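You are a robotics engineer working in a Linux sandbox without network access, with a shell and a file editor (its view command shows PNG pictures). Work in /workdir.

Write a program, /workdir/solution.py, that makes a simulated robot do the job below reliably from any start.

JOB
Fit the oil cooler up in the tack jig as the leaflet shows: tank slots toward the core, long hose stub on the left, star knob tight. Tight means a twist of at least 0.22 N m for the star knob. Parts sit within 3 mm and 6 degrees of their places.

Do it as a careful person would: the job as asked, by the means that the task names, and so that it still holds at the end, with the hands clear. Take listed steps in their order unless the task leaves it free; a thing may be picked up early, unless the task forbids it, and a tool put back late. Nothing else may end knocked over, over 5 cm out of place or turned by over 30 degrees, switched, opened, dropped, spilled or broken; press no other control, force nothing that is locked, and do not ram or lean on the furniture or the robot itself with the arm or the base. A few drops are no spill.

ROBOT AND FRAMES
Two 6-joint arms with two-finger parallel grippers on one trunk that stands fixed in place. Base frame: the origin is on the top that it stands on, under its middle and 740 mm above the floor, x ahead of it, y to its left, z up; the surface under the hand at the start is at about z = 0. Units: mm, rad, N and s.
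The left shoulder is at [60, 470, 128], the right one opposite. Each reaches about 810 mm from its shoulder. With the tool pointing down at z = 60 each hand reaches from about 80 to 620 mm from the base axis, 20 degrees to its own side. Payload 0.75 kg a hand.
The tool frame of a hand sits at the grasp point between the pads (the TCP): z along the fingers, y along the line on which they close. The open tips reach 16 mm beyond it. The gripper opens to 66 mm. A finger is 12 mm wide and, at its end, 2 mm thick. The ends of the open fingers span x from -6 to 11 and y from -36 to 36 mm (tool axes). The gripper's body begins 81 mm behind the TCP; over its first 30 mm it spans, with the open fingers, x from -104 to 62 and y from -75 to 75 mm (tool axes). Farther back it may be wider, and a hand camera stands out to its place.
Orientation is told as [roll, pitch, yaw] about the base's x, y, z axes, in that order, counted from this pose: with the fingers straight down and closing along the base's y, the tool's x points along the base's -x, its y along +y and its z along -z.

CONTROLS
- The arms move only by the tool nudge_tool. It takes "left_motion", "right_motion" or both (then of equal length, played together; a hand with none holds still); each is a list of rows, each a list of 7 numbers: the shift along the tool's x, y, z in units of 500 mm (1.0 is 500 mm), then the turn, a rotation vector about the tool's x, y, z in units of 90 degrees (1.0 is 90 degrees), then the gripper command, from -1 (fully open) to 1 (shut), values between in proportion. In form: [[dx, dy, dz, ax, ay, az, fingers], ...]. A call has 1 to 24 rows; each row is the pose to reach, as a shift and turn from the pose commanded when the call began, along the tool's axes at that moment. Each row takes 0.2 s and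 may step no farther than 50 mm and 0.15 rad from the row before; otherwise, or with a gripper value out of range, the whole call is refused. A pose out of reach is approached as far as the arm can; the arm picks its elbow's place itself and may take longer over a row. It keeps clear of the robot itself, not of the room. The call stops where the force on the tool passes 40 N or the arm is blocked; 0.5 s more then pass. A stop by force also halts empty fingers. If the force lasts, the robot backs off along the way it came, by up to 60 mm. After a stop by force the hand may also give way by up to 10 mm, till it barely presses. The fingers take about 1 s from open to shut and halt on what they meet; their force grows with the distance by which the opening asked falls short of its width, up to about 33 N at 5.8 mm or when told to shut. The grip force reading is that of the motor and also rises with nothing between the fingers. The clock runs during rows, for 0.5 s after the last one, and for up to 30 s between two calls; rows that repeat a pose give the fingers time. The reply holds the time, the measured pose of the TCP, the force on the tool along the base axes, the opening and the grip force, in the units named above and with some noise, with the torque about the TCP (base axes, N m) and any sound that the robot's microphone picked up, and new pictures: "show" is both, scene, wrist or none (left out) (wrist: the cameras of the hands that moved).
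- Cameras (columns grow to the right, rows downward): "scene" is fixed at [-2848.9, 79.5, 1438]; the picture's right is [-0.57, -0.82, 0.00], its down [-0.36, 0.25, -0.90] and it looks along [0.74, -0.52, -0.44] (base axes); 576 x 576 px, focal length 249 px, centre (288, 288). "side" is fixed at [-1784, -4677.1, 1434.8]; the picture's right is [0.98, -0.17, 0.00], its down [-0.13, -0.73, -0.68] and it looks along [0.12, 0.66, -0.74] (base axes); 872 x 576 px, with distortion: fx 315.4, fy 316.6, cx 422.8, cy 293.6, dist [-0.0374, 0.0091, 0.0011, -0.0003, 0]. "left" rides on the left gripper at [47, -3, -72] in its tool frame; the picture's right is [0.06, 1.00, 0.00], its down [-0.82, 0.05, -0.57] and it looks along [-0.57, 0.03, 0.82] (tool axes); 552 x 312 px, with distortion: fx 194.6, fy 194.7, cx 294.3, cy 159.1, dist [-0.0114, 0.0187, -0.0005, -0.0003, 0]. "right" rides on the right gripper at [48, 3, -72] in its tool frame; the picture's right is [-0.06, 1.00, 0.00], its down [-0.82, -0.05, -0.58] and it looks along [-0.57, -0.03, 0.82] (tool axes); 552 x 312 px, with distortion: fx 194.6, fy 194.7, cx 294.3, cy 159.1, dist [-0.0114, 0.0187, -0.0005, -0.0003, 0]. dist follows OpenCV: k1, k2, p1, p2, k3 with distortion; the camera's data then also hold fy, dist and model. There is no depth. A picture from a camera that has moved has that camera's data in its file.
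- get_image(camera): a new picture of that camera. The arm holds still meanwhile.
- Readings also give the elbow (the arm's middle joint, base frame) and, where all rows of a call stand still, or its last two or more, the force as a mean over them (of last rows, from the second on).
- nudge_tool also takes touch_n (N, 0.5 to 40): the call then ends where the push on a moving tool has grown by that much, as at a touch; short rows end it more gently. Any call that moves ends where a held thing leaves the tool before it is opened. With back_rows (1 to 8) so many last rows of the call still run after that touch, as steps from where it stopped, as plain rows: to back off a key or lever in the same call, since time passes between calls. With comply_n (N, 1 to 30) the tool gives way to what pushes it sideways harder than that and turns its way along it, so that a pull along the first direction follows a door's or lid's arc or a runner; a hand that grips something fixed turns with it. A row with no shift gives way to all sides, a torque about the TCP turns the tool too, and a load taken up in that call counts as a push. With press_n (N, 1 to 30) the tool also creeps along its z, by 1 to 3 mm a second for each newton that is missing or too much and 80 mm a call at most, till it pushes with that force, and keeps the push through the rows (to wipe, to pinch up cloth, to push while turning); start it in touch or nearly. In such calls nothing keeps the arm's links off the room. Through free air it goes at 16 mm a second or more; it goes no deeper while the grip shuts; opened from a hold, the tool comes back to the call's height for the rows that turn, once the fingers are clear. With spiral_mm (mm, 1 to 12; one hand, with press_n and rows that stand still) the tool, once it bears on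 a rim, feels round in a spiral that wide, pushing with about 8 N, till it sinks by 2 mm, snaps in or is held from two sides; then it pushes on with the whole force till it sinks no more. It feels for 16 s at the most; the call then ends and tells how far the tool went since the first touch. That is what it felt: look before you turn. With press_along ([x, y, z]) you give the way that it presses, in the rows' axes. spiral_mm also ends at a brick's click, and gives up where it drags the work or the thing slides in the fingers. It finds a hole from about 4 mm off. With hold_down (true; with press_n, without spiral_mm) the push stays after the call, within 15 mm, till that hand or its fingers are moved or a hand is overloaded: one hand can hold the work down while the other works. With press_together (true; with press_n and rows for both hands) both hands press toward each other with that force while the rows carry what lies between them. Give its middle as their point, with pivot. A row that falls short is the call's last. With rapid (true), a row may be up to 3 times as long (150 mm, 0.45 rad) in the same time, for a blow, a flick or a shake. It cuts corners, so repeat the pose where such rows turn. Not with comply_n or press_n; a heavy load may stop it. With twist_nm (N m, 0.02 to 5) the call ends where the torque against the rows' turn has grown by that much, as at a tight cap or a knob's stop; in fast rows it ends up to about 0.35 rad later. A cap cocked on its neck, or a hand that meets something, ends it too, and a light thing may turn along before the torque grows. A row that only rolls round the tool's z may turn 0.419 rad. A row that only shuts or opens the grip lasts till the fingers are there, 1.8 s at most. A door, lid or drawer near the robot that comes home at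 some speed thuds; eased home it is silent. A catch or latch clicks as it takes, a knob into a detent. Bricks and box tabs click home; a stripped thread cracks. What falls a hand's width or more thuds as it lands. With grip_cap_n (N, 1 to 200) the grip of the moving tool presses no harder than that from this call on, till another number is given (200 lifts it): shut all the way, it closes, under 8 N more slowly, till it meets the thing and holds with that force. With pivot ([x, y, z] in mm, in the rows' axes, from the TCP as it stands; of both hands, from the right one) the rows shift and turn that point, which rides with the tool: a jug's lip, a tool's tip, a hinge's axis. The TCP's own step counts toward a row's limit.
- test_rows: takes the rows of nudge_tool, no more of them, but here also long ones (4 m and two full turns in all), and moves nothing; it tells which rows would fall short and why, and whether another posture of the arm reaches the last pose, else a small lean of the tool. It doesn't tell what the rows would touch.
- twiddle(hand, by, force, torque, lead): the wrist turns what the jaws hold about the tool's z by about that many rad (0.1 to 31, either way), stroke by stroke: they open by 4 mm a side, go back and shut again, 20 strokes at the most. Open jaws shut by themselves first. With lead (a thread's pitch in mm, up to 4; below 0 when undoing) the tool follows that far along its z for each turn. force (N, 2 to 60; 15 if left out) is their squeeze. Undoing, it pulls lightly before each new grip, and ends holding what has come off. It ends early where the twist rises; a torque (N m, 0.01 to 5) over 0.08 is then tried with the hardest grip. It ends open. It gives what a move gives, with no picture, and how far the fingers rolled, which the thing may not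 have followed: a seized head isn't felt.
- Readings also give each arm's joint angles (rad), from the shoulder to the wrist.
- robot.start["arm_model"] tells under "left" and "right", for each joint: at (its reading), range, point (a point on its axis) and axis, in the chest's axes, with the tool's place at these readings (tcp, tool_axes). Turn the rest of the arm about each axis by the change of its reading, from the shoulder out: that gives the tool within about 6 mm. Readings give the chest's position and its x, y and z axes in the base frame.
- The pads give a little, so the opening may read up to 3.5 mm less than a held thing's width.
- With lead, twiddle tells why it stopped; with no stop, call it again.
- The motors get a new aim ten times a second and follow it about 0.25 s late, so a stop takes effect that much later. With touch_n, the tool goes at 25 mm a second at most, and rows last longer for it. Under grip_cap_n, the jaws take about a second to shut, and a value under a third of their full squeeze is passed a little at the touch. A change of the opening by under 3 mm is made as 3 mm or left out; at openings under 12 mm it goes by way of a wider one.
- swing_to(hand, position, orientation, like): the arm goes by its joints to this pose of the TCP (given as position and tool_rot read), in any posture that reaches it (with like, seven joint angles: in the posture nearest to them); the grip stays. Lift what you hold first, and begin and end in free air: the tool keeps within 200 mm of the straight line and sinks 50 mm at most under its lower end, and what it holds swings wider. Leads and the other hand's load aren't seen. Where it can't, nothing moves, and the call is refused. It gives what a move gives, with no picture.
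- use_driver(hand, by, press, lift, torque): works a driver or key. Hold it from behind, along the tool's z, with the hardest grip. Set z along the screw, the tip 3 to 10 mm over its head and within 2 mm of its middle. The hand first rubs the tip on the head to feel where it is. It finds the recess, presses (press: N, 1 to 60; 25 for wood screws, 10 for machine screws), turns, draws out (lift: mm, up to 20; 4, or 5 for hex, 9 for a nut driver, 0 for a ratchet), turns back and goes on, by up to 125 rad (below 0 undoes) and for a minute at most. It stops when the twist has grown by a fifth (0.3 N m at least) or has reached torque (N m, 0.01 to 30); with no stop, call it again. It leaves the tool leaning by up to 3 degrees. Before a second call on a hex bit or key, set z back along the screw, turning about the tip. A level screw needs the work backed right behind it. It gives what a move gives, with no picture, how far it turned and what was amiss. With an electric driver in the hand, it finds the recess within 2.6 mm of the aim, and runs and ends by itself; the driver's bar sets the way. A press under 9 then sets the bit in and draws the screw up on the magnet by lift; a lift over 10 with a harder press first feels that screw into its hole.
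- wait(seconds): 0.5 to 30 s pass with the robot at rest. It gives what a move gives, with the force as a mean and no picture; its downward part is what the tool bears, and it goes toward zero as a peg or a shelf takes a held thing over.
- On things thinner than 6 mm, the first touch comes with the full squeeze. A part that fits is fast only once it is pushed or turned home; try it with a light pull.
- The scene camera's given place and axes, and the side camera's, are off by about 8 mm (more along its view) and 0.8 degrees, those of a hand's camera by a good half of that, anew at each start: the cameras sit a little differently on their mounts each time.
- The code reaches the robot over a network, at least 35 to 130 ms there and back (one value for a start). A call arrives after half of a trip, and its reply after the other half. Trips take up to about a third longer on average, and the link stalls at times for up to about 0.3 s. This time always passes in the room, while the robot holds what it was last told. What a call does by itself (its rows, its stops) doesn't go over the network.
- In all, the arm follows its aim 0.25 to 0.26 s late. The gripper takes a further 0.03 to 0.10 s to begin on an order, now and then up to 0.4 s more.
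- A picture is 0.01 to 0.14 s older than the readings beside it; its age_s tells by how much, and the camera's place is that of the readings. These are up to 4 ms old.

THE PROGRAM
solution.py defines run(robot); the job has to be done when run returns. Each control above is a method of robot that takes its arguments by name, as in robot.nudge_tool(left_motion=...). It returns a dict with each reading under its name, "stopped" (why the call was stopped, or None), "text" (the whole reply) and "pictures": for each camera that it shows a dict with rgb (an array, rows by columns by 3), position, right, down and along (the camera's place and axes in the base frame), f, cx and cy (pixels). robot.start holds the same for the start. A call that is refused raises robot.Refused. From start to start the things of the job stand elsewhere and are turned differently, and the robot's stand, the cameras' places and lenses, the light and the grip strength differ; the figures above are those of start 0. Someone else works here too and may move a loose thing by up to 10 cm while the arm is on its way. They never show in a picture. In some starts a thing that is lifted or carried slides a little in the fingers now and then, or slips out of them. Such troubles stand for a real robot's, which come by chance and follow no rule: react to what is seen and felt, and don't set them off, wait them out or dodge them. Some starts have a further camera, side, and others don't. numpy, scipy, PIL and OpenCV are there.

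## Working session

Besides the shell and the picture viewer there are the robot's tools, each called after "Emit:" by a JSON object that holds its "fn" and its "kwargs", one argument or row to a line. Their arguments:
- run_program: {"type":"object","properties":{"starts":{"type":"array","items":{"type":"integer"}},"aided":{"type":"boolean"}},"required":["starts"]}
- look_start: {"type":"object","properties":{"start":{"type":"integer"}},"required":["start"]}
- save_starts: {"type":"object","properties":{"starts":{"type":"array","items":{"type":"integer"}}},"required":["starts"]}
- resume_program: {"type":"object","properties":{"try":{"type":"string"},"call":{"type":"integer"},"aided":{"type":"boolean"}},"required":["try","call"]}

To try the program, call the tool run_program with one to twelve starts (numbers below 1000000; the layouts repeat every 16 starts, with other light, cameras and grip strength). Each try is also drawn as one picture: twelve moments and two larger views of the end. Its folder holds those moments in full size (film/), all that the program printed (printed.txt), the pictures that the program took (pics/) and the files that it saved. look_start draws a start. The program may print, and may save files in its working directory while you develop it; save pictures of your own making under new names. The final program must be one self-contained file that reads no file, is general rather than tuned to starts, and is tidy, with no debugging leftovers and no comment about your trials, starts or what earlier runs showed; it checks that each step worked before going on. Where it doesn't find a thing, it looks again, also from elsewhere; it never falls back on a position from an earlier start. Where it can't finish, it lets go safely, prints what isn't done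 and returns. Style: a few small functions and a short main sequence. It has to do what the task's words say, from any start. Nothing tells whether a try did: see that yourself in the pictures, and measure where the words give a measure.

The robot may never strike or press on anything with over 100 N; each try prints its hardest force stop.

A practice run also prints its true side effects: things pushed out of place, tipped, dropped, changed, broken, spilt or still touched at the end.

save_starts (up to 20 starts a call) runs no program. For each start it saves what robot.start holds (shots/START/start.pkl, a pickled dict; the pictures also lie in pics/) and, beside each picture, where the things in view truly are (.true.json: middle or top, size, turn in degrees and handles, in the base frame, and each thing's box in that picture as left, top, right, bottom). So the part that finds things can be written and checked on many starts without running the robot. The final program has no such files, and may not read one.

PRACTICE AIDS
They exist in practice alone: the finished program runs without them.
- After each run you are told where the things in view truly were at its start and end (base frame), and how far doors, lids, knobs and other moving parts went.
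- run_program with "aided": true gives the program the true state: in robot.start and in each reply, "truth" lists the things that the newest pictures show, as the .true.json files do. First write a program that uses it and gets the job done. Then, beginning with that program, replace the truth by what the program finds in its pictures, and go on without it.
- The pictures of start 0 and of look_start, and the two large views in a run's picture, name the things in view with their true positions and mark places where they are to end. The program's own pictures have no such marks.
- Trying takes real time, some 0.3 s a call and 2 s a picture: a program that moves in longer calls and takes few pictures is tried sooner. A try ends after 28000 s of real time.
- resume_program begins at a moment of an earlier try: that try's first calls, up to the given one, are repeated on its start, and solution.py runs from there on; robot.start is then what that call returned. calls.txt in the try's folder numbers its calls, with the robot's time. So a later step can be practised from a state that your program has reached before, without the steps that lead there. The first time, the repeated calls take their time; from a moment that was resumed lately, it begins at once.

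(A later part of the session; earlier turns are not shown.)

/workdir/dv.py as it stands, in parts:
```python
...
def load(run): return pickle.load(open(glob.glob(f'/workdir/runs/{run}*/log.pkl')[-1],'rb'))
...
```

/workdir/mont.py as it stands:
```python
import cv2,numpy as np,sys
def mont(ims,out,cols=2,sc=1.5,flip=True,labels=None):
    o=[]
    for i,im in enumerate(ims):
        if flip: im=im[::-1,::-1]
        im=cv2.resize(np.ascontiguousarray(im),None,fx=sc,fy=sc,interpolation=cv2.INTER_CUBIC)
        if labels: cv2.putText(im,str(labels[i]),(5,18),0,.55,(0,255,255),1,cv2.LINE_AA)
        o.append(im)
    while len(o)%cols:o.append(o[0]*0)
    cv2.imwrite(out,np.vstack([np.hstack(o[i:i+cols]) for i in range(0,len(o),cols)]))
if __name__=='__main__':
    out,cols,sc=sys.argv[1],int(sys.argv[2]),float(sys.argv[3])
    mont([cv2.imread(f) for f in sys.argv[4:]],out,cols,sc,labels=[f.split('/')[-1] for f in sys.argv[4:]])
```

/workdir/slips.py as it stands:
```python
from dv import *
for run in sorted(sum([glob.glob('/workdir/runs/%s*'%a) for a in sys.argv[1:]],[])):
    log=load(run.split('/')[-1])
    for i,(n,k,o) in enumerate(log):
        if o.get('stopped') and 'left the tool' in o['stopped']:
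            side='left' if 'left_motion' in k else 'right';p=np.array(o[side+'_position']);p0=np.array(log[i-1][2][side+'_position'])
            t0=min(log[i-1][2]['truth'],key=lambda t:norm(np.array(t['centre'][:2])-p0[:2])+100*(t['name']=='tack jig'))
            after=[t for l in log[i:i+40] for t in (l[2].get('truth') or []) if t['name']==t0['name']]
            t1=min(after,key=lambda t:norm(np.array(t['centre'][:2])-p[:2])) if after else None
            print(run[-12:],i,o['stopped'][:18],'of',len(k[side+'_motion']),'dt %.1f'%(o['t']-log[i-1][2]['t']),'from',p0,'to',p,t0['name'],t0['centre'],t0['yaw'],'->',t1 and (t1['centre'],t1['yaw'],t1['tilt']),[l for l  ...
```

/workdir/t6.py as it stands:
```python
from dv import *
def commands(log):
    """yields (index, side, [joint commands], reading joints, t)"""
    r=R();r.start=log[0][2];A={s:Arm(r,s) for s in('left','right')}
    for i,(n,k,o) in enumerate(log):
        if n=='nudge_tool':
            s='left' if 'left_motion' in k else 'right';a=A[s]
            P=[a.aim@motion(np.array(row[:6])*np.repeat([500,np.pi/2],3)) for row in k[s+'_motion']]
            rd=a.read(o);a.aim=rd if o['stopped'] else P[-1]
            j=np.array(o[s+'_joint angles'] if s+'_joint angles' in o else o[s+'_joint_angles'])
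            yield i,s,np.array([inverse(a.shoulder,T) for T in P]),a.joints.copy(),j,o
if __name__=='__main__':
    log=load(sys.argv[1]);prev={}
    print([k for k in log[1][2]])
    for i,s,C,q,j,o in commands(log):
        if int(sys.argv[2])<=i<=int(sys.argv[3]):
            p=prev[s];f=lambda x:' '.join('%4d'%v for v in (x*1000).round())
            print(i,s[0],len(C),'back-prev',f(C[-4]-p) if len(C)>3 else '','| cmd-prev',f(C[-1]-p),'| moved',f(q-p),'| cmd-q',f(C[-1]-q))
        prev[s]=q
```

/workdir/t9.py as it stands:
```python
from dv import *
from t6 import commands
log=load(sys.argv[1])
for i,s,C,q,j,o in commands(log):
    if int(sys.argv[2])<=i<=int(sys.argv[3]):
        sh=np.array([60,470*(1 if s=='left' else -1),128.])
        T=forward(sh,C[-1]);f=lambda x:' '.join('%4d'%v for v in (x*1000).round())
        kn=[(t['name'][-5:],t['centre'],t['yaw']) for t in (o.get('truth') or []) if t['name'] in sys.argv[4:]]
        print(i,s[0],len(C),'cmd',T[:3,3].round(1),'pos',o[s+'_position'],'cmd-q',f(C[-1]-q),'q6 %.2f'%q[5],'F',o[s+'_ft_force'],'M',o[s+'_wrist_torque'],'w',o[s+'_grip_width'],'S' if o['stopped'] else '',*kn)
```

```bash
cd /workdir && export OMP_NUM_THREADS=1 OPENBLAS_NUM_THREADS=1 && python3 t9.py 023_start38 189 197 'tank lid'; sed -n 143,175p runs/023_start38/notes.txt | cut -c1-200; cat t10.py; cat crop.py
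```

```text
189 l 8 cmd [505.7  58.4  43.6] pos [503.8, 56.9, 46.3] cmd-q    4    4    1   -1   -5    3 q6 -2.86 F [-6.7, 4.3, 0.9] M [-0.03, -0.03, 0.02] w 54.2  ('k lid', [249.0, 150.0, 92.0], -90.0) ('k lid', [510.0, 55.0, 6.0], 126.0)
191 l 6 cmd [506.8  57.9  31.7] pos [506.6, 54.8, 35.5] cmd-q    4   -7   26   -2  -18    7 q6 -2.85 F [0.8, -1.4, 3.7] M [0.17, 0.1, -0.01] w 54.2  ('k lid', [249.0, 150.0, 92.0], -90.0) ('k lid', [510.0, 55.0, 6.0], 126.0)
192 l 6 cmd [506.7  57.9  19.7] pos [507.0, 54.7, 25.2] cmd-q    4   -9   35   -3  -28   11 q6 -2.86 F [2.1, -2.0, 2.5] M [0.13, 0.12, 0.02] w 54.2  ('k lid', [249.0, 150.0, 92.0], -90.0) ('k lid', [510.0, 55.0, 6.0], 126.0)
193 l 6 cmd [506.6  57.9  16.6] pos [507.7, 55.7, 21.8] cmd-q    3   -7   31   -5  -24   -1 q6 -2.84 F [0.0, 0.8, 2.1] M [0.12, 0.03, -0.01] w 54.2  ('k lid', [249.0, 150.0, 92.0], -90.0) ('k lid', [510.0, 55.0, 6.0], 126.0)
194 l 1 cmd [509.3  53.9  28.3] pos [510.4, 53.4, 28.7] cmd-q    0  -14   30   -3  -24   -4 q6 -2.84 F [-8.0, 7.0, -0.1] M [-0.08, 0.01, 0.0] w 54.2  ('k lid', [249.0, 150.0, 92.0], -90.0) ('k lid', [510.0, 55.0, 6.0], 126.0)
195 l 5 cmd [509.3  53.9  28.3] pos [511.2, 52.7, 28.1] cmd-q    0  -16   30   -2  -17   -5 q6 -2.84 F [3.2, -3.5, 1.7] M [0.11, 0.12, 0.02] w 0.0  ('k lid', [249.0, 150.0, 92.0], -90.0) ('k lid', [510.0, 55.0, 6.0], 126.0)
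196 l 1 cmd [512.7  51.   34.7] pos [512.5, 50.4, 34.5] cmd-q    2   -4    8   -2   -6    2 q6 -2.84 F [-9.0, 8.2, -1.0] M [-0.05, -0.12, -0.01] w 0.0  ('k lid', [249.0, 150.0, 92.0], -90.0) ('k lid', [510.0, 55.0, 6.0], 126.0)
197 l 5 cmd [512.7  51.   34.7] pos [512.8, 50.2, 34.9] cmd-q    1   -6   13   -2   -9    2 q6 -2.84 F [-6.9, 7.5, -0.6] M [-0.07, 0.0, 0.01] w 10.0  ('k lid', [249.0, 150.0, 92.0], -90.0) ('k lid', [510.0, 55.0, 6.0], 126.0)
#234 found short boss 0.82 [154.  68.]
#234 found long hose stub 0.72 [234. 390.]
#234 found lid 0.71 [508.  54.]
#234 found strap 0.69 [382. -70.]
#234 found star knob 0.53 [ 254. -296.]
#234 PLAN lid left 74.48 tilt -12 [246.9  -50.85  86.  ]
#236   route (12, np.int64(110), False)
#237 spot lid left q 0.64 111 moved [-1.8  1.3  1.1 -0.  -0.1  0.4] at [509.43  57.09   1.13] ('tank lid', [510.0, 55.0, 6.0], 126.0)
#237   err [ 5.1  2.3  0.3 -0.2  0.2  0.3] trim [  2. -16.  17.  -2.  -9.   2.]
#239 spot lid left q 0.62 111 moved [ 0.1 -0.1  0.5 -0.  -0.1  0. ] at [509.44  56.95   1.68] ('tank lid', [510.0, 55.0, 6.0], 126.0)
#239   err [ 0.2 -1.  -0.3 -0.1 -0.2  0. ] trim [  1. -18.  26.  -2. -16.   0.]
#241   down err [-0.3 -1.8  0.1  0.4  0.  -0.1]
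#243   width 39.10 40
#244   route (12, np.int64(155), False)
#245   below tank 0.51 55 [-0.1 -0.1  0.1  0.1 -0.1  0.2]
#246   held q 0.65 0.66 111 [ 0.1  0.1 -0.  -0.   1.8 -0. ] w 39.10 scene q 0.57 596 [ 0.7  0.9  1.  -0.   0.   0. ] EST lid [-1.2  0.   0.2]
#248   held q 0.61 0.61 111 [ 0.1  0.1 -0.1 -0.  -0.4 -0.1] w 39.10 scene q 0.61 558 [ 0.9  1.   0.7 -0.   0.   0. ] EST lid [-1.2 -0.2 -0.1]
#248 align lid [ 0.6  0.3 -0.1  0.2  0.2  0.3] trim [  0. -12.   4.  -9.   2.  -1.]
#251   held q 0.59 0.59 111 [ 0.   0.1 -0.3 -0.   0.1 -0. ] w 39.10 scene q 0.62 540 [0.5 1.1 0.6 0.1 0.1 0.1] EST lid [-0.7 -0.4  0.4]
#251 SEATED lid [ 0.1  0.1  0.4  0.3 -0.4 -0.2] 0.63 ('slotted tank', [248.0, -50.0, 54.0], -90.0)
#255 FINAL lid q 0.62 [-0.5  0.2 -0.2  0.2 -1.2 -0.3] 0.53 ('slotted tank', [248.0, -49.0, 54.0], -90.0)
#255 PLAN long hose stub left 13.02 tilt 0 [247.05 147.61  90.  ]
#257   route (12, np.int64(155), False)
#258 spot long hose stub left q 0.40 87 moved [ 0.1  0.1 -0.4  0.1 -0.  -0. ] at [234.33 390.27  -0.36] ('long hose stub', [238.0, 391.0, 22.0], 113.0)
#258   err [-0.1 -2.4 -1.2  0.6 -0.6 -0.3] trim [ 0. -4.  1.  4.  3. -2.]
#260 spot long hose stub left q 0.43 90 moved [-0.2  0.2 -0.2 -0.2 -0.  -0. ] at [234.42 389.95  -0.59] ('long hose stub', [238.0, 391.0, 22.0], 113.0)
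#260   err [ 0.2 -0.5  0.2  0.2 -0.2  0.2] trim [ 2. -3. -1.  5.  7. -3.]
#262   down err [-1.3  0.2 -0.9 -0.   0.1  0.5]
#264   width 17.20 18.80
#265   route (12, np.int64(185), False)
#266   below lid 0.62 68 [0.3 0.1 0.1 0.  0.1 0.2]
#267   held q 0.39 0.40 89 [-0.1  0.1 -1.  -0.   1.6  0. ] w 17.20 scene q 0.64 566 [-1.2  0.5  1.2  0.  -0.1  0.1] EST stub [ 0.1  0.8 -0.9]
#269   held q 0.45 0.45 89 [ 0.1  0.  -0.2 -0.   0.4  0. ] w 17.20 scene q 0.60 507 [-1.1  0.1  0.8  0.1 -0.1  0. ] EST stub [0.3 0.4 0. ]
# replays a run with its own code; stores in-hand views with truth, and the state at every call
import sys,importlib.util,glob,pickle,os,numpy as np
sys.path.insert(0,'/workdir')
from dv import Replay
run=glob.glob('/workdir/runs/%s*'%sys.argv[1])[0]
sp=importlib.util.spec_from_file_location('sol',run+'/solution.py');m=importlib.util.module_from_spec(sp);sp.loader.exec_module(m)
os.makedirs('/workdir/tmp/'+sys.argv[1],exist_ok=True);os.chdir('/workdir/tmp/'+sys.argv[1]);S={};H=[];G={}
def pt(p): return p and (p.kind.name,p.pose,p.sure,p.grip)
def state(b): return pickle.loads(pickle.dumps(dict(arms=[{k:(pt(v) if k=='load' else v) for k,v in a.__dict__.items() if k!='robot'} for a in b.arms],jig=b.jig,leaflet=(b.leaflet.edges,b.leaflet.solids),loose=[pt(p) for p in b.loose],fitted=[pt(p) for p in b.fitted])))
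def hook(name,after=False):
    old=getattr(m,name)
    def f(b,*a):
        if name=='take': G['grip']=a[0].grip
        if not after: S[len(m.LOG)-1]=state(b)
        if name=='observe': before=a[0].load.pose
        r=old(b,*a)
        if after: S[len(m.LOG)-1]=state(b)
        if name=='observe': H.append(dict(n=len(m.LOG)-1,side=a[0].side,before=before,seen=r,grip=G['grip'],state=S[len(m.LOG)-1]))
        return r
    setattr(m,name,f)
for n in ('choose','take','travel','insert','tighten','clear_hands'): hook(n)
hook('observe',True);m.shown=lambda *a:0
m.run(Replay(sys.argv[1]));pickle.dump(S,open(run+'/states.pkl','wb'));pickle.dump(H,open(run+'/held.pkl','wb'));print(len(S),len(H))
import sys,cv2,glob,numpy as np,pickle
# crop.py run x0 x1 y0 y1 scale n... raw crops with gamma
run=glob.glob('/workdir/runs/%s*'%sys.argv[1])[0];x0,x1,y0,y1,sc=map(int,sys.argv[2:7]);log=pickle.load(open(run+'/log.pkl','rb'));ims=[]
for n in sys.argv[7:]:
    if n[0]=='v': im=cv2.resize(cv2.imread('%s/v%03d.jpg'%(run,int(n[1:])))[2*y0:2*y1,2*x0:2*x1],None,fx=sc/2,fy=sc/2,interpolation=cv2.INTER_CUBIC)
    else:
        im=list(log[int(n)][2]['pictures'].values())[0]['rgb'][y0:y1,x0:x1,::-1]
        im=cv2.resize((255*(im/max(np.percentile(im,99),1)).clip(0,1)**.6).astype(np.uint8),None,fx=sc,fy=sc,interpolation=cv2.INTER_CUBIC)
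    cv2.putText(im,n,(5,20),0,0.7,(0,255,255),2);ims.append(im)
c=max(1,1500//ims[0].shape[1]);c=min(c,len(ims))
while len(ims)%c:ims.append(ims[0]*0)
cv2.imwrite('/workdir/tmp/m.png',np.vstack([np.hstack(ims[i:i+c]) for i in range(0,len(ims),c)]))
```

```bash
cd /workdir && grep -h "tighten\|FINAL tight" runs/023*/notes.txt | awk '{print}' | cut -c1-160 | head -70; sed -n 155,170p runs/023_start42/notes.txt | cut -c1-200
```

```text
#509    tighten -1.18 0.04
#510    tighten -1.17 0.27
#511    tighten -1.13 0.34
#512    tighten -1.10 0.37
#513    tighten -1.07 0.45
#514    tighten -1.03 0.48
#518 FINAL tight q 0.28 [  0.5   0.3  -0.9  -0.4  -0.9 151.2] ('star knob', [290.0, 50.0, 122.0], -118.0)
#420    tighten -1.60 0.11
#421    tighten -1.58 0.32
#422    tighten -1.55 0.35
#423    tighten -1.51 0.38
#424    tighten -1.48 0.45
#425    tighten -1.44 0.46
#429 FINAL tight q 0.45 [  0.2  -0.6  -1.2  -0.4   0.4 171.6] ('star knob', [290.0, 51.0, 122.0], -98.0)
#344    tighten -0.88 0.08
#345    tighten -0.86 0.30
#346    tighten -0.82 0.32
#347    tighten -0.78 0.35
#348    tighten -0.75 0.38
#349    tighten -0.72 0.44
#350    tighten -0.68 0.52
#354 FINAL tight q 0.42 [  0.3  -0.1  -1.1  -0.7  -0.5 127.5] ('star knob', [290.0, 50.0, 122.0], 37.0)
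#544    tighten -0.68 0.08
#545    tighten -0.66 0.27
#546    tighten -0.63 0.31
#547    tighten -0.59 0.35
#548    tighten -0.55 0.41
#549    tighten -0.52 0.44
#550    tighten -0.48 0.45
#551    tighten -0.45 0.54
#555 FINAL tight q 0.27 [ -0.2   0.9  -0.   -0.5  -0.7 112.2] ('star knob', [290.0, 50.0, 122.0], -96.0)
#423    tighten -1.15 0.09
#424    tighten -1.14 0.30
#425    tighten -1.10 0.37
#426    tighten -1.06 0.41
#427    tighten -1.03 0.47
#431 FINAL tight q 0.23 [  0.5  -0.6  -1.6  -0.6  -0.2 151.4] ('star knob', [290.0, 50.0, 122.0], 63.0)
#494    tighten -1.15 0.05
#495    tighten -1.15 0.33
#496    tighten -1.11 0.37
#497    tighten -1.08 0.36
#498    tighten -1.04 0.46
#502 FINAL tight q 0.36 [  0.3  -0.2  -0.9  -0.3  -0.3 151.6] ('hold-down strap', [281.0, 51.0, 103.0], 89.0)
#396    tighten -1.00 0.05
#397    tighten -0.99 0.30
#398    tighten -0.95 0.33
#399    tighten -0.92 0.36
#400    tighten -0.88 0.40
#401    tighten -0.84 0.46
#405 FINAL tight q 0.38 [  0.2   0.1  -0.5  -0.6  -0.9 137.6] ('star knob', [290.0, 50.0, 122.0], -132.0)
#446    tighten -1.00 0.06
#447    tighten -0.98 0.33
#448    tighten -0.95 0.37
#449    tighten -0.91 0.40
#450    tighten -0.88 0.41
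#451    tighten -0.84 0.41
#452    tighten -0.80 0.47
#456 FINAL tight q 0.30 [ -0.3  -0.4  -1.   -0.4  -0.1 134.7] ('star knob', [240.0, 100.0, 122.0], -72.0)
#374    tighten -1.46 0.09
#375    tighten -1.43 0.24
#376    tighten -1.40 0.28
#377    tighten -1.36 0.35
#378    tighten -1.33 0.39
#379    tighten -1.30 0.42
#380    tighten -1.26 0.51
#384 FINAL tight q 0.43 [  0.1  -0.6  -1.1  -0.1  -0.1 164.4] ('star knob', [290.0, 50.0, 122.0], -44.0)
#427    tighten -1.08 0.14
#428    tighten -1.04 0.21
#429    tighten -1.01 0.22
#430    tighten -0.97 0.32
#253 found short boss 0.75 [ 284. -260.]
#253 found strap 0.70 [460. -54.]
#253 found long hose stub 0.45 [  8. 158.]
#253 found star knob 0.45 [ 252. -174.]
#253 PLAN long hose stub left 13.88 tilt 0 [199.63 196.47  90.  ]
#255   route (12, np.int64(110), False)
#256 spot long hose stub left q 0.64 89 moved [-1.3  1.5 -1.   0.1  0.2 -0. ] at [  9.91 159.4   -1.04] ('long hose stub', [8.0, 159.0, 22.0], -143.0)
#256   err [ 2.8  1.5 -3.8 -0.1  0.6  0.1] trim [  1. -14.  -9.  -4.   3.  -1.]
#258 spot long hose stub left q 0.67 89 moved [-0.3  0.1 -0.2  0.1  0.1  0. ] at [  9.9  159.7   -1.23] ('long hose stub', [8.0, 159.0, 22.0], -143.0)
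#258   err [ 0.4 -0.  -1.1 -0.3  0.3 -0. ] trim [  0. -11.  -9.  -4.   4.  -2.]
#260   down err [ 0.7 -0.8  0.   0.1  0.1 -0.2]
#262   width 17.70 18.80
#264   route (12, np.int64(170), False)
#265   below lid 0.65 76 [ 0.  -0.1  0.4 -0.1  0.  -0. ]
#266   held q 0.52 0.51 86 [ 0.4  0.1 -0.5 -0.   1.2  0. ] w 17.70 scene q 0.63 576 [-1.1 -0.3  0.4 -0.   0.1 -0.2] EST stub [-0.4  0.7 -0.5]
#268   held q 0.62 0.62 87 [ 0.1  0.1 -0.2 -0.   0.3  0. ] w 17.70 scene q 0.61 535 [-1.5 -0.5 -0.1  0.   0.1 -0.2] EST stub [0.1 0.2 0.5]
```

```bash
cd /workdir && export OMP_NUM_THREADS=1 OPENBLAS_NUM_THREADS=1 && python3 - <<'E'
import cv2,numpy as np
ims=[]
for s,n in ((33,518),(37,555),(38,431),(42,456)):
    im=cv2.imread(f'runs/023_start{s}/v{n}.jpg');ims.append(im[100:500,300:900])
cv2.imwrite('tmp/m.png',np.vstack([np.hstack(ims[:2]),np.hstack(ims[2:])]))
E
grep -h "spot star knob" runs/02[23]*/notes.txt | cut -c1-130
```

```text
#291 spot star knob right q 0.51 100 moved [-3.5 -0.5  0.4 -0.  -0.1  0.1] at [ 421.49 -320.7     0.39] ('star knob', [427.0, -315
#293 spot star knob right q 0.56 100 moved [ 0.3 -0.1 -0.3  0.  -0.1  0.7] at [ 421.83 -320.72    0.08] ('star knob', [427.0, -315
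#310 spot star knob left q 0.43 102 moved [-0.7  2.9  0.3 -0.   0.1  2.5] at [148.67 -69.19   0.26] ('star knob', [152.0, -67.0, 1
#312 spot star knob left q 0.45 101 moved [ 0.3 -0.4  0.6  0.   0.1  0. ] at [149.18 -69.19   0.86] ('star knob', [152.0, -67.0, 1
#334 spot star knob left q 0.46 102 moved [-2.3 -1.   0.4 -0.1  0.1 -0.3] at [287.88  49.56 114.94] ('star knob', [290.0, 50.0, 12
#323 spot star knob right q 0.53 101 moved [ 1.8  0.7 -0.2  0.   0.1 -0.4] at [ 310.92 -290.62   -0.15] ('star knob', [306.0, -292
#325 spot star knob right q 0.54 101 moved [-0.  -0.2 -0.   0.   0.1  0.3] at [ 310.94 -290.83   -0.18] ('star knob', [306.0, -292
#342 spot star knob left q 0.54 101 moved [ 0.6  2.1 -0.5  0.   0.1  0.1] at [152.22 -66.75  -0.55] ('star knob', [152.0, -68.0, 1
#360 spot star knob left q 0.51 101 moved [-1.7 -1.2  0.3 -0.   0.  -0. ] at [290.06  51.91 115.01] ('star knob', [290.0, 50.0, 12
#352 spot star knob right q 0.59 99 moved [-1.6  0.2 -0.1  0.  -0.  -0.4] at [ 258.58 -250.13   -0.08] ('star knob', [261.0, -250.
#368 spot star knob left q 0.45 102 moved [ 2.8  3.3 -1.  -0.   0.1  0.7] at [111.27 128.91  -1.  ] ('star knob', [114.0, 130.0, 1
#370 spot star knob left q 0.46 102 moved [ 0.1 -0.3 -0.9  0.   0.  -0.1] at [111.45 129.11  -1.92] ('star knob', [114.0, 130.0, 1
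#394 spot star knob left q 0.45 103 moved [-2.2  0.2  0.2 -0.1  0.1 -0.9] at [287.58  51.89 114.56] ('star knob', [290.0, 50.0, 12
#396 spot star knob left q 0.46 102 moved [ 0.1  0.  -0.  -0.1  0.1  0.2] at [287.62  51.77 114.52] ('star knob', [290.0, 50.0, 12
#416 spot star knob right q 0.54 99 moved [ 1.1  0.3 -0.2 -0.   0.  -0.2] at [ 293.   -276.91   -0.23] ('star knob', [290.0, -280.
#418 spot star knob right q 0.54 99 moved [-0.  -0.1 -0.2  0.   0.1 -0.4] at [ 293.04 -277.01   -0.38] ('star knob', [290.0, -280.
#434 spot star knob left q 0.42 102 moved [-1.   1.9 -2.   0.   0.   4.5] at [338.91  22.8   -2.01] ('star knob', [339.0, 20.0, 14
#455 spot star knob left q 0.49 102 moved [-1.6  0.2 -0.7 -0.1  0.1 -0.4] at [240.02 104.22 113.63] ('star knob', [240.0, 100.0, 1
#457 spot star knob left q 0.50 102 moved [ 0.2 -0.3 -0.1 -0.   0.1  0.1] at [239.69 104.07 113.57] ('star knob', [240.0, 100.0, 1
#314 spot star knob right q 0.59 102 moved [-2.8 -0.9  0.1 -0.   0.  -0.1] at [ 420.54 -196.92    0.12] ('star knob', [417.0, -200
#332 spot star knob left q 0.55 101 moved [ 2.7 -0.1 -1.1 -0.   0.1  1.2] at [161.46 -64.01  -1.15] ('star knob', [155.0, -67.0, 1
#350 spot star knob left q 0.55 102 moved [-2.1  0.4  0.3 -0.1  0.   0.3] at [294.72  54.93 114.64] ('star knob', [290.0, 50.0, 12
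#352 spot star knob left q 0.53 101 moved [ 0.2  0.  -0.1 -0.   0.1  0.2] at [294.74  54.71 114.58] ('star knob', [290.0, 50.0, 12
#422 spot star knob right q 0.55 102 moved [-1.2  0.7 -1.1  0.   0.   1.3] at [ 316.96 -289.75   -1.06] ('star knob', [317.0, -288
#424 spot star knob right q 0.53 101 moved [ 0.2 -0.2 -0.4 -0.1 -0.  -0.1] at [ 317.22 -289.71   -1.45] ('star knob', [317.0, -288
#426 spot star knob right q 0.52 102 moved [ 0.4  0.1 -0.6  0.  -0.   0.3] at [ 317.42 -289.36   -2.07] ('star knob', [317.0, -288
#441 spot star knob left q 0.34 102 moved [-0.8 -0.1 -0.8 -0.   0.   0.2] at [155.67 -70.93  -0.78] ('star knob', [154.0, -70.0, 1
#459 spot star knob left q 0.42 103 moved [-3.2 -0.9 -0.1 -0.   0.1  0.4] at [291.11  51.2  114.15] ('star knob', [290.0, 50.0, 12
#461 spot star knob left q 0.37 103 moved [ 0.1 -0.1 -0.  -0.   0.  -0.6] at [291.06  51.1  114.12] ('star knob', [290.0, 50.0, 12
#332 spot star knob right q 0.38 101 moved [-0.7  0.5 -1.6 -0.   0.   3.6] at [ 387.75 -331.42   -1.63] ('star knob', [381.0, -333
#334 spot star knob right q 0.36 100 moved [ 0.4  0.  -1.3 -0.   0.   1.1] at [ 388.15 -331.31   -2.92] ('star knob', [381.0, -333
#336 spot star knob right q 0.37 101 moved [ 0.2  0.3 -0.2  0.  -0.  -1.1] at [ 388.28 -330.99   -3.08] ('star knob', [381.0, -333
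#352 spot star knob left q 0.43 100 moved [ 0.7  1.7 -0.3  0.   0.1  2.5] at [155.74 -66.95  -0.32] ('star knob', [153.0, -67.0, 1
#370 spot star knob left q 0.50 102 moved [-2.7  0.2 -0.1 -0.1  0.   0.4] at [291.61  53.29 114.38] ('star knob', [290.0, 50.0, 12
#372 spot star knob left q 0.51 101 moved [ 0.  -0.1  0.  -0.   0.   0.1] at [291.56  53.29 114.42] ('star knob', [290.0, 50.0, 12
#258 spot star knob right q 0.54 102 moved [-3.3 -1.1 -0.4 -0.   0.   0.1] at [ 253.92 -337.8    -0.42] ('star knob', [259.0, -337
#260 spot star knob right q 0.56 102 moved [ 0.1  0.2 -0.  -0.   0.1 -0.1] at [ 253.96 -337.63   -0.44] ('star knob', [259.0, -337
#276 spot star knob left q 0.48 102 moved [ 1.   0.9  0.2  0.   0.1 -0. ] at [152.05 -70.06   0.21] ('star knob', [154.0, -69.0, 1
#294 spot star knob left q 0.52 101 moved [-2.   0.6  0.3 -0.   0.1 -0.2] at [287.8   52.25 114.47] ('star knob', [290.0, 50.0, 12
#296 spot star knob left q 0.50 101 moved [-0.2 -0.1 -0.4 -0.   0.1  0. ] at [287.73  52.47 114.07] ('star knob', [290.0, 50.0, 12
#431 spot star knob right q 0.48 101 moved [ 1.5 -0.3 -1.3 -0.   0.   0.2] at [ 367.5  -330.44   -1.29] ('star knob', [365.0, -333
#433 spot star knob right q 0.49 101 moved [ 0.1  0.2 -0.2 -0.  -0.   0. ] at [ 367.48 -330.25   -1.51] ('star knob', [365.0, -333
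#449 spot star knob left q 0.35 102 moved [-0.4  2.1 -0.8 -0.   0.   5. ] at [153.46 -67.03  -0.83] ('star knob', [153.0, -69.0, 1
#451 spot star knob left q 0.33 103 moved [ 0.2 -0.1  0.1  0.   0.  -0.1] at [153.72 -66.93  -0.73] ('star knob', [153.0, -69.0, 1
#493 spot star knob left q 0.35 103 moved [-5.4 -0.9  0.2 -0.   0.  -2. ] at [289.44  55.44 114.17] ('star knob', [290.0, 50.0, 12
#495 spot star knob left q 0.34 102 moved [ 0.3  0.2 -0.1 -0.   0.1 -0.9] at [289.61  55.1  114.03] ('star knob', [290.0, 50.0, 12
#336 spot star knob right q 0.52 103 moved [-2.8 -0.5 -0.7  0.  -0.   1.2] at [ 250.83 -296.58   -0.71] ('star knob', [254.0, -294
#353 spot star knob left q 0.36 102 moved [ 0.9 -1.   0.   0.   0.   0.1] at [156.65 -70.78   0.01] ('star knob', [157.0, -69.0, 1
#355 spot star knob left q 0.31 101 moved [ 0.1  0.  -0.1  0.   0.   0.1] at [156.67 -70.7   -0.07] ('star knob', [157.0, -69.0, 1
#375 spot star knob left q 0.40 102 moved [-3.1  0.7 -0.  -0.1  0.1 -1.3] at [288.79  51.36 113.93] ('star knob', [290.0, 50.0, 12
#407 spot star knob right q 0.42 97 moved [-1.   0.2 -0.1  0.  -0.   0.5] at [ 368.65 -313.68   -0.1 ] ('star knob', [373.0, -315.
#409 spot star knob right q 0.39 96 moved [-0.   0.1  0.2 -0.  -0.   0.1] at [ 368.61 -313.61    0.09] ('star knob', [373.0, -315.
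#424 spot star knob left q 0.50 101 moved [ 2.9  3.1  0.1  0.1  0.1 -0.3] at [108.45 133.95   0.14] ('star knob', [114.0, 134.0, 1
#426 spot star knob left q 0.55 101 moved [-0.1 -0.   0.1  0.   0.1  0.3] at [108.52 133.88   0.24] ('star knob', [114.0, 134.0, 1
#444 spot star knob left q 0.55 101 moved [-3.1  0.1  0.7 -0.   0.   0.6] at [285.28  52.95 115.03] ('hold-down strap', [281.0, 51
#446 spot star knob left q 0.52 102 moved [ 0.  -0.1 -0.  -0.1  0.1  0. ] at [285.19  52.91 114.99] ('hold-down strap', [281.0, 51
#307 spot star knob right q 0.57 102 moved [-2.8 -0.9  0.5  0.  -0.   0.5] at [ 371.8  -323.27    0.48] ('star knob', [367.0, -324
#309 spot star knob right q 0.57 102 moved [ 0.1 -0.2 -0.2 -0.   0.   0.1] at [ 371.89 -323.41    0.32] ('star knob', [367.0, -324
#326 spot star knob left q 0.50 102 moved [ 0.6  1.1 -0.1 -0.   0.1  0.6] at [158.06 -68.01  -0.1 ] ('star knob', [154.0, -68.0, 1
#328 spot star knob left q 0.51 102 moved [-0.2 -0.  -0.2  0.   0.1 -0.2] at [157.95 -68.18  -0.3 ] ('star knob', [154.0, -68.0, 1
#346 spot star knob left q 0.56 102 moved [-2.6 -0.1 -0.1 -0.1  0.  -0.5] at [292.53  53.71 114.53] ('star knob', [290.0, 50.0, 12
#348 spot star knob left q 0.55 102 moved [-0.3 -0.1  0.1 -0.1  0.   0.2] at [292.43  54.   114.61] ('star knob', [290.0, 50.0, 12
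#354 spot star knob right q 0.44 102 moved [-0.8 -2.4 -0.2 -0.1 -0.1  2.3] at [ 252.69 -175.97   -0.2 ] ('star knob', [256.0, -171
#356 spot star knob right q 0.43 101 moved [ 0.3  0.3 -0.3 -0.1 -0.1  0.1] at [ 252.81 -175.55   -0.48] ('star knob', [256.0, -171
#373 spot star knob left q 0.48 102 moved [-1.7 -0.1 -0.9 -0.   0.1  0.4] at [340.62  18.02  -0.92] ('star knob', [338.0, 20.0, 14
#398 spot star knob left q 0.52 102 moved [-3.1  0.5 -0.  -0.   0.  -0.3] at [241.18  99.15 114.39] ('star knob', [240.0, 100.0, 1
#277 spot star knob right q 0.46 102 moved [-3.3  1.9 -1.   0.   0.   1.4] at [ 365.45 -356.49   -1.05] ('star knob', [378.0, -354
#279 spot star knob right q 0.47 100 moved [-0.2  0.  -0.3  0.   0.  -0.4] at [ 365.32 -356.58   -1.32] ('star knob', [378.0, -354
#297 spot star knob left q 0.53 100 moved [ 0.7 -0.2  0.9  0.   0.1  0.2] at [151.38 -67.25   0.89] ('star knob', [156.0, -68.0, 1
#299 spot star knob left q 0.55 100 moved [-0.2  0.   0.1  0.   0.1  0.2] at [151.2  -67.4    0.99] ('star knob', [156.0, -68.0, 1
#301 spot star knob left q 0.49 100 moved [-0.1 -0.1  0.1 -0.   0.1  0.4] at [151.21 -67.52   1.1 ] ('star knob', [156.0, -68.0, 1
#324 spot star knob left q 0.47 100 moved [-1.3  0.6  0.3 -0.1  0.   0.1] at [287.74  50.85 115.1 ] ('star knob', [290.0, 50.0, 12
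#326 spot star knob left q 0.49 100 moved [ 0.1 -0.1 -0.3 -0.1  0.  -0.4] at [287.66  50.73 114.78] ('star knob', [290.0, 50.0, 12
#343 spot star knob right q 0.47 102 moved [ 0.8 -0.9 -0.1  0.   0.   0.4] at [ 266.85 -156.85   -0.07] ('star knob', [265.0, -156
#345 spot star knob right q 0.46 102 moved [-0.2 -0.  -0.5  0.   0.  -0.3] at [ 266.71 -157.     -0.57] ('star knob', [265.0, -156
#361 spot star knob left q 0.49 101 moved [-1.3  0.8 -0.2 -0.   0.1  0.4] at [153.24 -67.35  -0.24] ('star knob', [152.0, -68.0, 1
#379 spot star knob left q 0.49 101 moved [-2.4 -1.1 -0.3 -0.   0.1  0.4] at [290.89  51.7  114.34] ('star knob', [290.0, 50.0, 12
```

View /workdir/tmp/m.png

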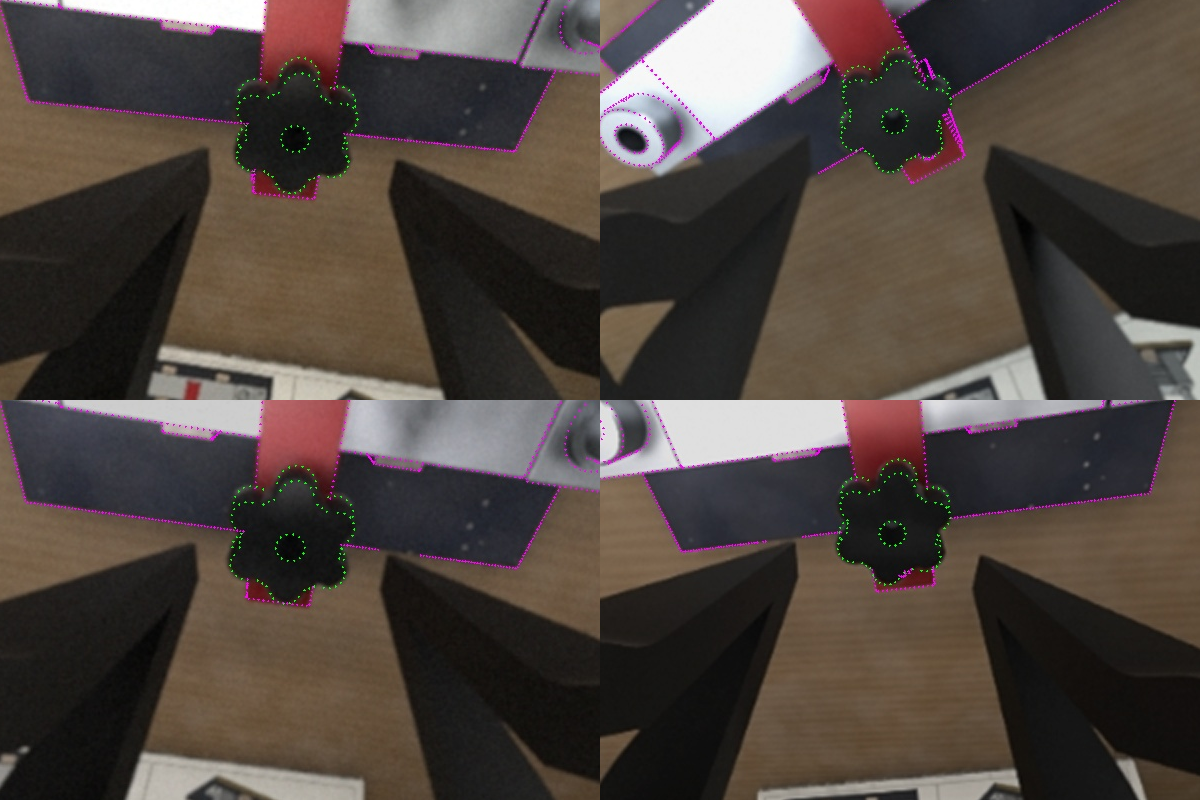

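```bash
cd /workdir && export OMP_NUM_THREADS=1 OPENBLAS_NUM_THREADS=1 && ls runs | tr '\n' ' '; echo; for r in 012 013 014 015 016 017 018 019 020 021 022; do python3 slips.py $r 2>/dev/null; done | cut -c1-220
```

```text
002_start1 003_start0 004_start0 004_start3 005_start3 006_start3 007_start3 009_start15 010_start17 010_start22 010_start5 010_start8 010_start9 011_start1 012_start1 013_start1 014_start1 015_start10 015_start2 015_start4 015_start5 015_start6 015_start7 016_start6 017_start4 018_start5 019_start11 019_start13 020_start13 021_start11 022_start11 022_start14 022_start16 022_start19 022_start25 022_start28 023_start33 023_start34 023_start36 023_start37 023_start38 023_start39 023_start40 023_start42 023_start45 023_start47 
s/015_start4 135 stopped in row 6 ( of 24 dt 2.9 from [ 402.3 -276.1   71.8] to [ 400.1 -277.1  196. ] slotted tank [399.0, -277.0, 38.0] -163.0 -> ([397.0, -274.0, 38.0], -163.0, 0) []
s/015_start5 572 stopped in row 6 ( of 22 dt 2.4 from [295.5  56.5 152. ] to [281.5  48.1 158.9] star knob [295.0, 44.0, 129.0] 142.0 -> ([295.0, 44.0, 129.0], 158.0, 0) []
s/015_start5 602 stopped in row 10  of 22 dt 4.1 from [296.   54.4 152. ] to [306.3  60.3 159.8] star knob [295.0, 44.0, 129.0] 104.0 -> ([297.0, 40.0, 128.0], -11.0, 0) []
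s/015_start5 632 stopped in row 10  of 23 dt 3.4 from [298.8  55.7 151.7] to [308.3  61.4 159. ] star knob [297.0, 40.0, 128.0] 27.0 -> ([297.0, 40.0, 128.0], -76.0, 0) []
s/015_start5 752 stopped in row 15  of 22 dt 5.1 from [298.2  56.5 150.1] to [306.2  59.9 160.3] star knob [297.0, 39.0, 128.0] -90.0 -> ([298.0, 38.0, 128.0], -174.0, 0) []
s/015_start5 812 stopped in row 10  of 23 dt 3.4 from [299.5  57.3 149.2] to [308.1  60.4 158.3] star knob [298.0, 38.0, 128.0] 143.0 -> ([298.0, 38.0, 127.0], 46.0, 0) []
s/015_start5 867 stopped in row 2 ( of 2 dt 1.3 from [317.   63.2 148.3] to [314.3  63.7 147.6] star knob [298.0, 38.0, 127.0] 117.0 -> ([298.0, 38.0, 128.0], 151.0, 0) []
s/015_start7 136 stopped in row 5 ( of 24 dt 2.8 from [ 481.1 -186.3   74. ] to [ 479.3 -188.4  190. ] slotted tank [482.0, -191.0, 38.0] -81.0 -> ([483.0, -197.0, 38.0], -77.0, 0) []
/022_start19 316 stopped in row 8 ( of 24 dt 2.6 from [423.1  51.3  21.3] to [413.   62.2 164.4] hold-down strap [423.0, 53.0, 5.0] 0.0 -> ([350.0, 61.0, 11.0], 0.0, 30) []
/022_start25 48 stopped in row 6 ( of 24 dt 2.0 from [350.1 203.7  26.4] to [347.3 204.4 124.6] foot plate [367.0, 209.0, 8.0] 16.0 -> ([365.0, 189.0, 8.0], 53.0, 0) []
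/022_start25 257 stopped in row 4 ( of 24 dt 2.2 from [ 164.9 -309.5   24.3] to [ 163.9 -311.5  119.8] tank lid [161.0, -308.0, 6.0] 10.0 -> ([158.0, -299.0, 6.0], 11.0, 0) []
```

```bash
cd /workdir && export OMP_NUM_THREADS=1 OPENBLAS_NUM_THREADS=1 && grep -n "strap" runs/023_start39/notes.txt | cut -c1-190 | tail -22; ls runs/023_start39 | grep -v "^v"; python3 - <<'E'
from dv import *
log=load('023_start39')
for t in log[-3][2]['truth']: print(t)
E
```

```text
207:#337 spot strap left q 0.79 176 moved [ 0.1 -0.2 -0.1 -0.   0.2 -0.1] at [417.22 107.73   0.33] ('hold-down strap', [423.0, 105.0, 5.0], 134.0)
212:#342 TROUBLE the strap has left the hand
214:#381 found strap 0.76 [380. 162.]
216:#381 PLAN strap left 21.30 tilt 0 [276.16  50.58  98.01]
218:#383 spot strap left q 0.78 172 moved [ 0.6 -1.2  0.2 -0.   0.1 -0.1] at [378.42 163.64   0.18] ('hold-down strap', [385.0, 161.0, 5.0], -59.0)
220:#385 spot strap left q 0.77 174 moved [-0.3 -0.   0.  -0.   0.1 -0. ] at [378.69 163.83   0.18] ('hold-down strap', [385.0, 161.0, 5.0], -59.0)
225:#392   held q 0.64 0.65 176 [ 0.   0.  -0.4 -0.   0.3 -0.2] w 25.80 scene q 0.55 757 [ 0.4  1.5  1.   0.4  0.1 -0. ] EST strap [ 0.5 -0.4 -0.1]
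226:#394   held q 0.64 0.64 176 [ 0.   0.   0.  -0.  -0.  -0.2] w 25.80 scene q 0.57 719 [0.6 1.6 0.9 0.4 0.1 0. ] EST strap [0.6 0.1 0. ]
227:#394 align strap [ 0.6  0.1 -0.5 -0.1 -0.1  0.1] trim [  4.   0. -11. -11.   8.   5.]
228:#398   held q 0.58 0.58 176 [ 0.1  0.   0.  -0.  -0.5 -0.1] w 25.80 scene q 0.56 693 [0.5 1.6 1.  0.4 0.1 0. ] EST strap [-0.4  0.3 -0. ]
229:#398 SEATED strap [ 0.6  0.4 -0.   0.1  0.3 -0.1] 0.69 ('hold-down strap', [282.0, 50.0, 103.0], 90.0)
230:#402 FINAL strap q 0.72 [-0.   0.6  0.2  0.  -0.2 -0.5] 0.60 ('hold-down strap', [281.0, 51.0, 103.0], 89.0)
254:#437 SEATED star knob [-0.8 -0.1 -0.7 -0.2 -0.1 -0.3] 0.78 ('hold-down strap', [281.0, 51.0, 103.0], 89.0)
255:#441 FINAL star knob q 0.53 [-0.8 -0.  -1.2  0.  -0.1 -0.4] 0.81 ('hold-down strap', [281.0, 51.0, 103.0], 89.0)
257:#444 spot star knob left q 0.55 101 moved [-3.1  0.1  0.7 -0.   0.   0.6] at [285.28  52.95 115.03] ('hold-down strap', [281.0, 51.0, 103.0], 89.0)
259:#446 spot star knob left q 0.52 102 moved [ 0.  -0.1 -0.  -0.1  0.1  0. ] at [285.19  52.91 114.99] ('hold-down strap', [281.0, 51.0, 103.0], 89.0)
263:#451 turned 5.19 twist 0.05 w 36.60 [285.28  52.02 144.96] ('hold-down strap', [281.0, 51.0, 103.0], 89.0)
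264:#457 turned 10.43 twist 0.04 w 36.60 [285.29  51.83 143.36] ('hold-down strap', [281.0, 51.0, 103.0], 89.0)
267:#475 turned 26.13 twist 0.04 w 36.60 [285.18  51.95 141.16] ('hold-down strap', [281.0, 51.0, 103.0], 89.0)
268:#481 turned 31.38 twist 0.05 w 36.60 [285.07  51.84 140.06] ('hold-down strap', [281.0, 51.0, 103.0], 89.0)
276:#498 turned 38.22 twist 0.46 w 36.80 [285.58  51.46 139.23] ('hold-down strap', [281.0, 51.0, 103.0], 89.0)
277:#502 FINAL tight q 0.36 [  0.3  -0.2  -0.9  -0.3  -0.3 151.6] ('hold-down strap', [281.0, 51.0, 103.0], 89.0)
calls.txt
film
film.png
log.pkl
notes.txt
pics
printed.txt
solution.py
{'name': 'small core', 'centre': [248.0, 51.0, 55.0], 'size': [160.0, 40.0, 86.0], 'yaw': 90.0, 'tilt': 0, 'foot_top_z': [12.0, 98.0]}
{'name': 'hold-down strap', 'centre': [281.0, 51.0, 103.0], 'size': [26.0, 94.0, 10.0], 'yaw': 89.0, 'tilt': 180, 'foot_top_z': [98.0, 108.0]}
{'name': 'foot plate', 'centre': [249.0, 162.0, 20.0], 'size': [62.0, 40.0, 16.0], 'yaw': 90.0, 'tilt': 0, 'foot_top_z': [12.0, 28.0]}
{'name': 'slotted tank', 'centre': [249.0, 149.0, 54.0], 'size': [36.0, 40.0, 76.0], 'yaw': 90.0, 'tilt': 0, 'foot_top_z': [16.0, 92.0]}
{'name': 'tank lid', 'centre': [250.0, 149.0, 92.0], 'size': [36.0, 40.0, 12.0], 'yaw': -90.0, 'tilt': 0, 'foot_top_z': [86.0, 98.0]}
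{'name': 'slotted tank', 'centre': [247.0, -48.0, 54.0], 'size': [36.0, 40.0, 76.0], 'yaw': -90.0, 'tilt': 0, 'foot_top_z': [16.0, 92.0]}
{'name': 'long hose stub', 'centre': [250.0, 148.0, 112.0], 'size': [26.0, 26.0, 44.0], 'yaw': 150.0, 'tilt': 0, 'foot_top_z': [90.0, 134.0]}
{'name': 'star knob', 'centre': [290.0, 50.0, 122.0], 'size': [42.0, 38.0, 27.0], 'yaw': 124.0, 'tilt': 0, 'foot_top_z': [108.0, 135.0]}
{'name': 'tack jig', 'centre': [271.0, 50.0, 61.0], 'size': [310.0, 135.0, 122.0], 'yaw': -90.0, 'tilt': 0, 'foot_top_z': [0.0, 122.0]}
{'name': 'wide fin', 'centre': [247.0, -495.0, 5.0], 'size': [139.0, 54.0, 10.0], 'yaw': -90.0, 'tilt': 0, 'foot_top_z': [0.0, 10.0]}
{'name': 'wide fin', 'centre': [332.0, -495.0, 5.0], 'size': [139.0, 54.0, 10.0], 'yaw': -90.0, 'tilt': 0, 'foot_top_z': [0.0, 10.0]}
{'name': 'brazing fixture', 'centre': [260.0, -730.0, 47.0], 'size': [220.0, 100.0, 94.0], 'yaw': -90.0, 'tilt': 0, 'foot_top_z': [0.0, 94.0]}
{'name': 'leaflet', 'centre': [706.0, 104.0, 133.0], 'size': [420.0, 193.0, 265.0], 'yaw': -87.0, 'tilt': 0, 'foot_top_z': [0.0, 265.0]}
{'name': 'graphite block', 'centre': [423.0, -730.0, 5.0], 'size': [160.0, 54.0, 10.0], 'yaw': -90.0, 'tilt': 0, 'foot_top_z': [0.0, 10.0]}
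```

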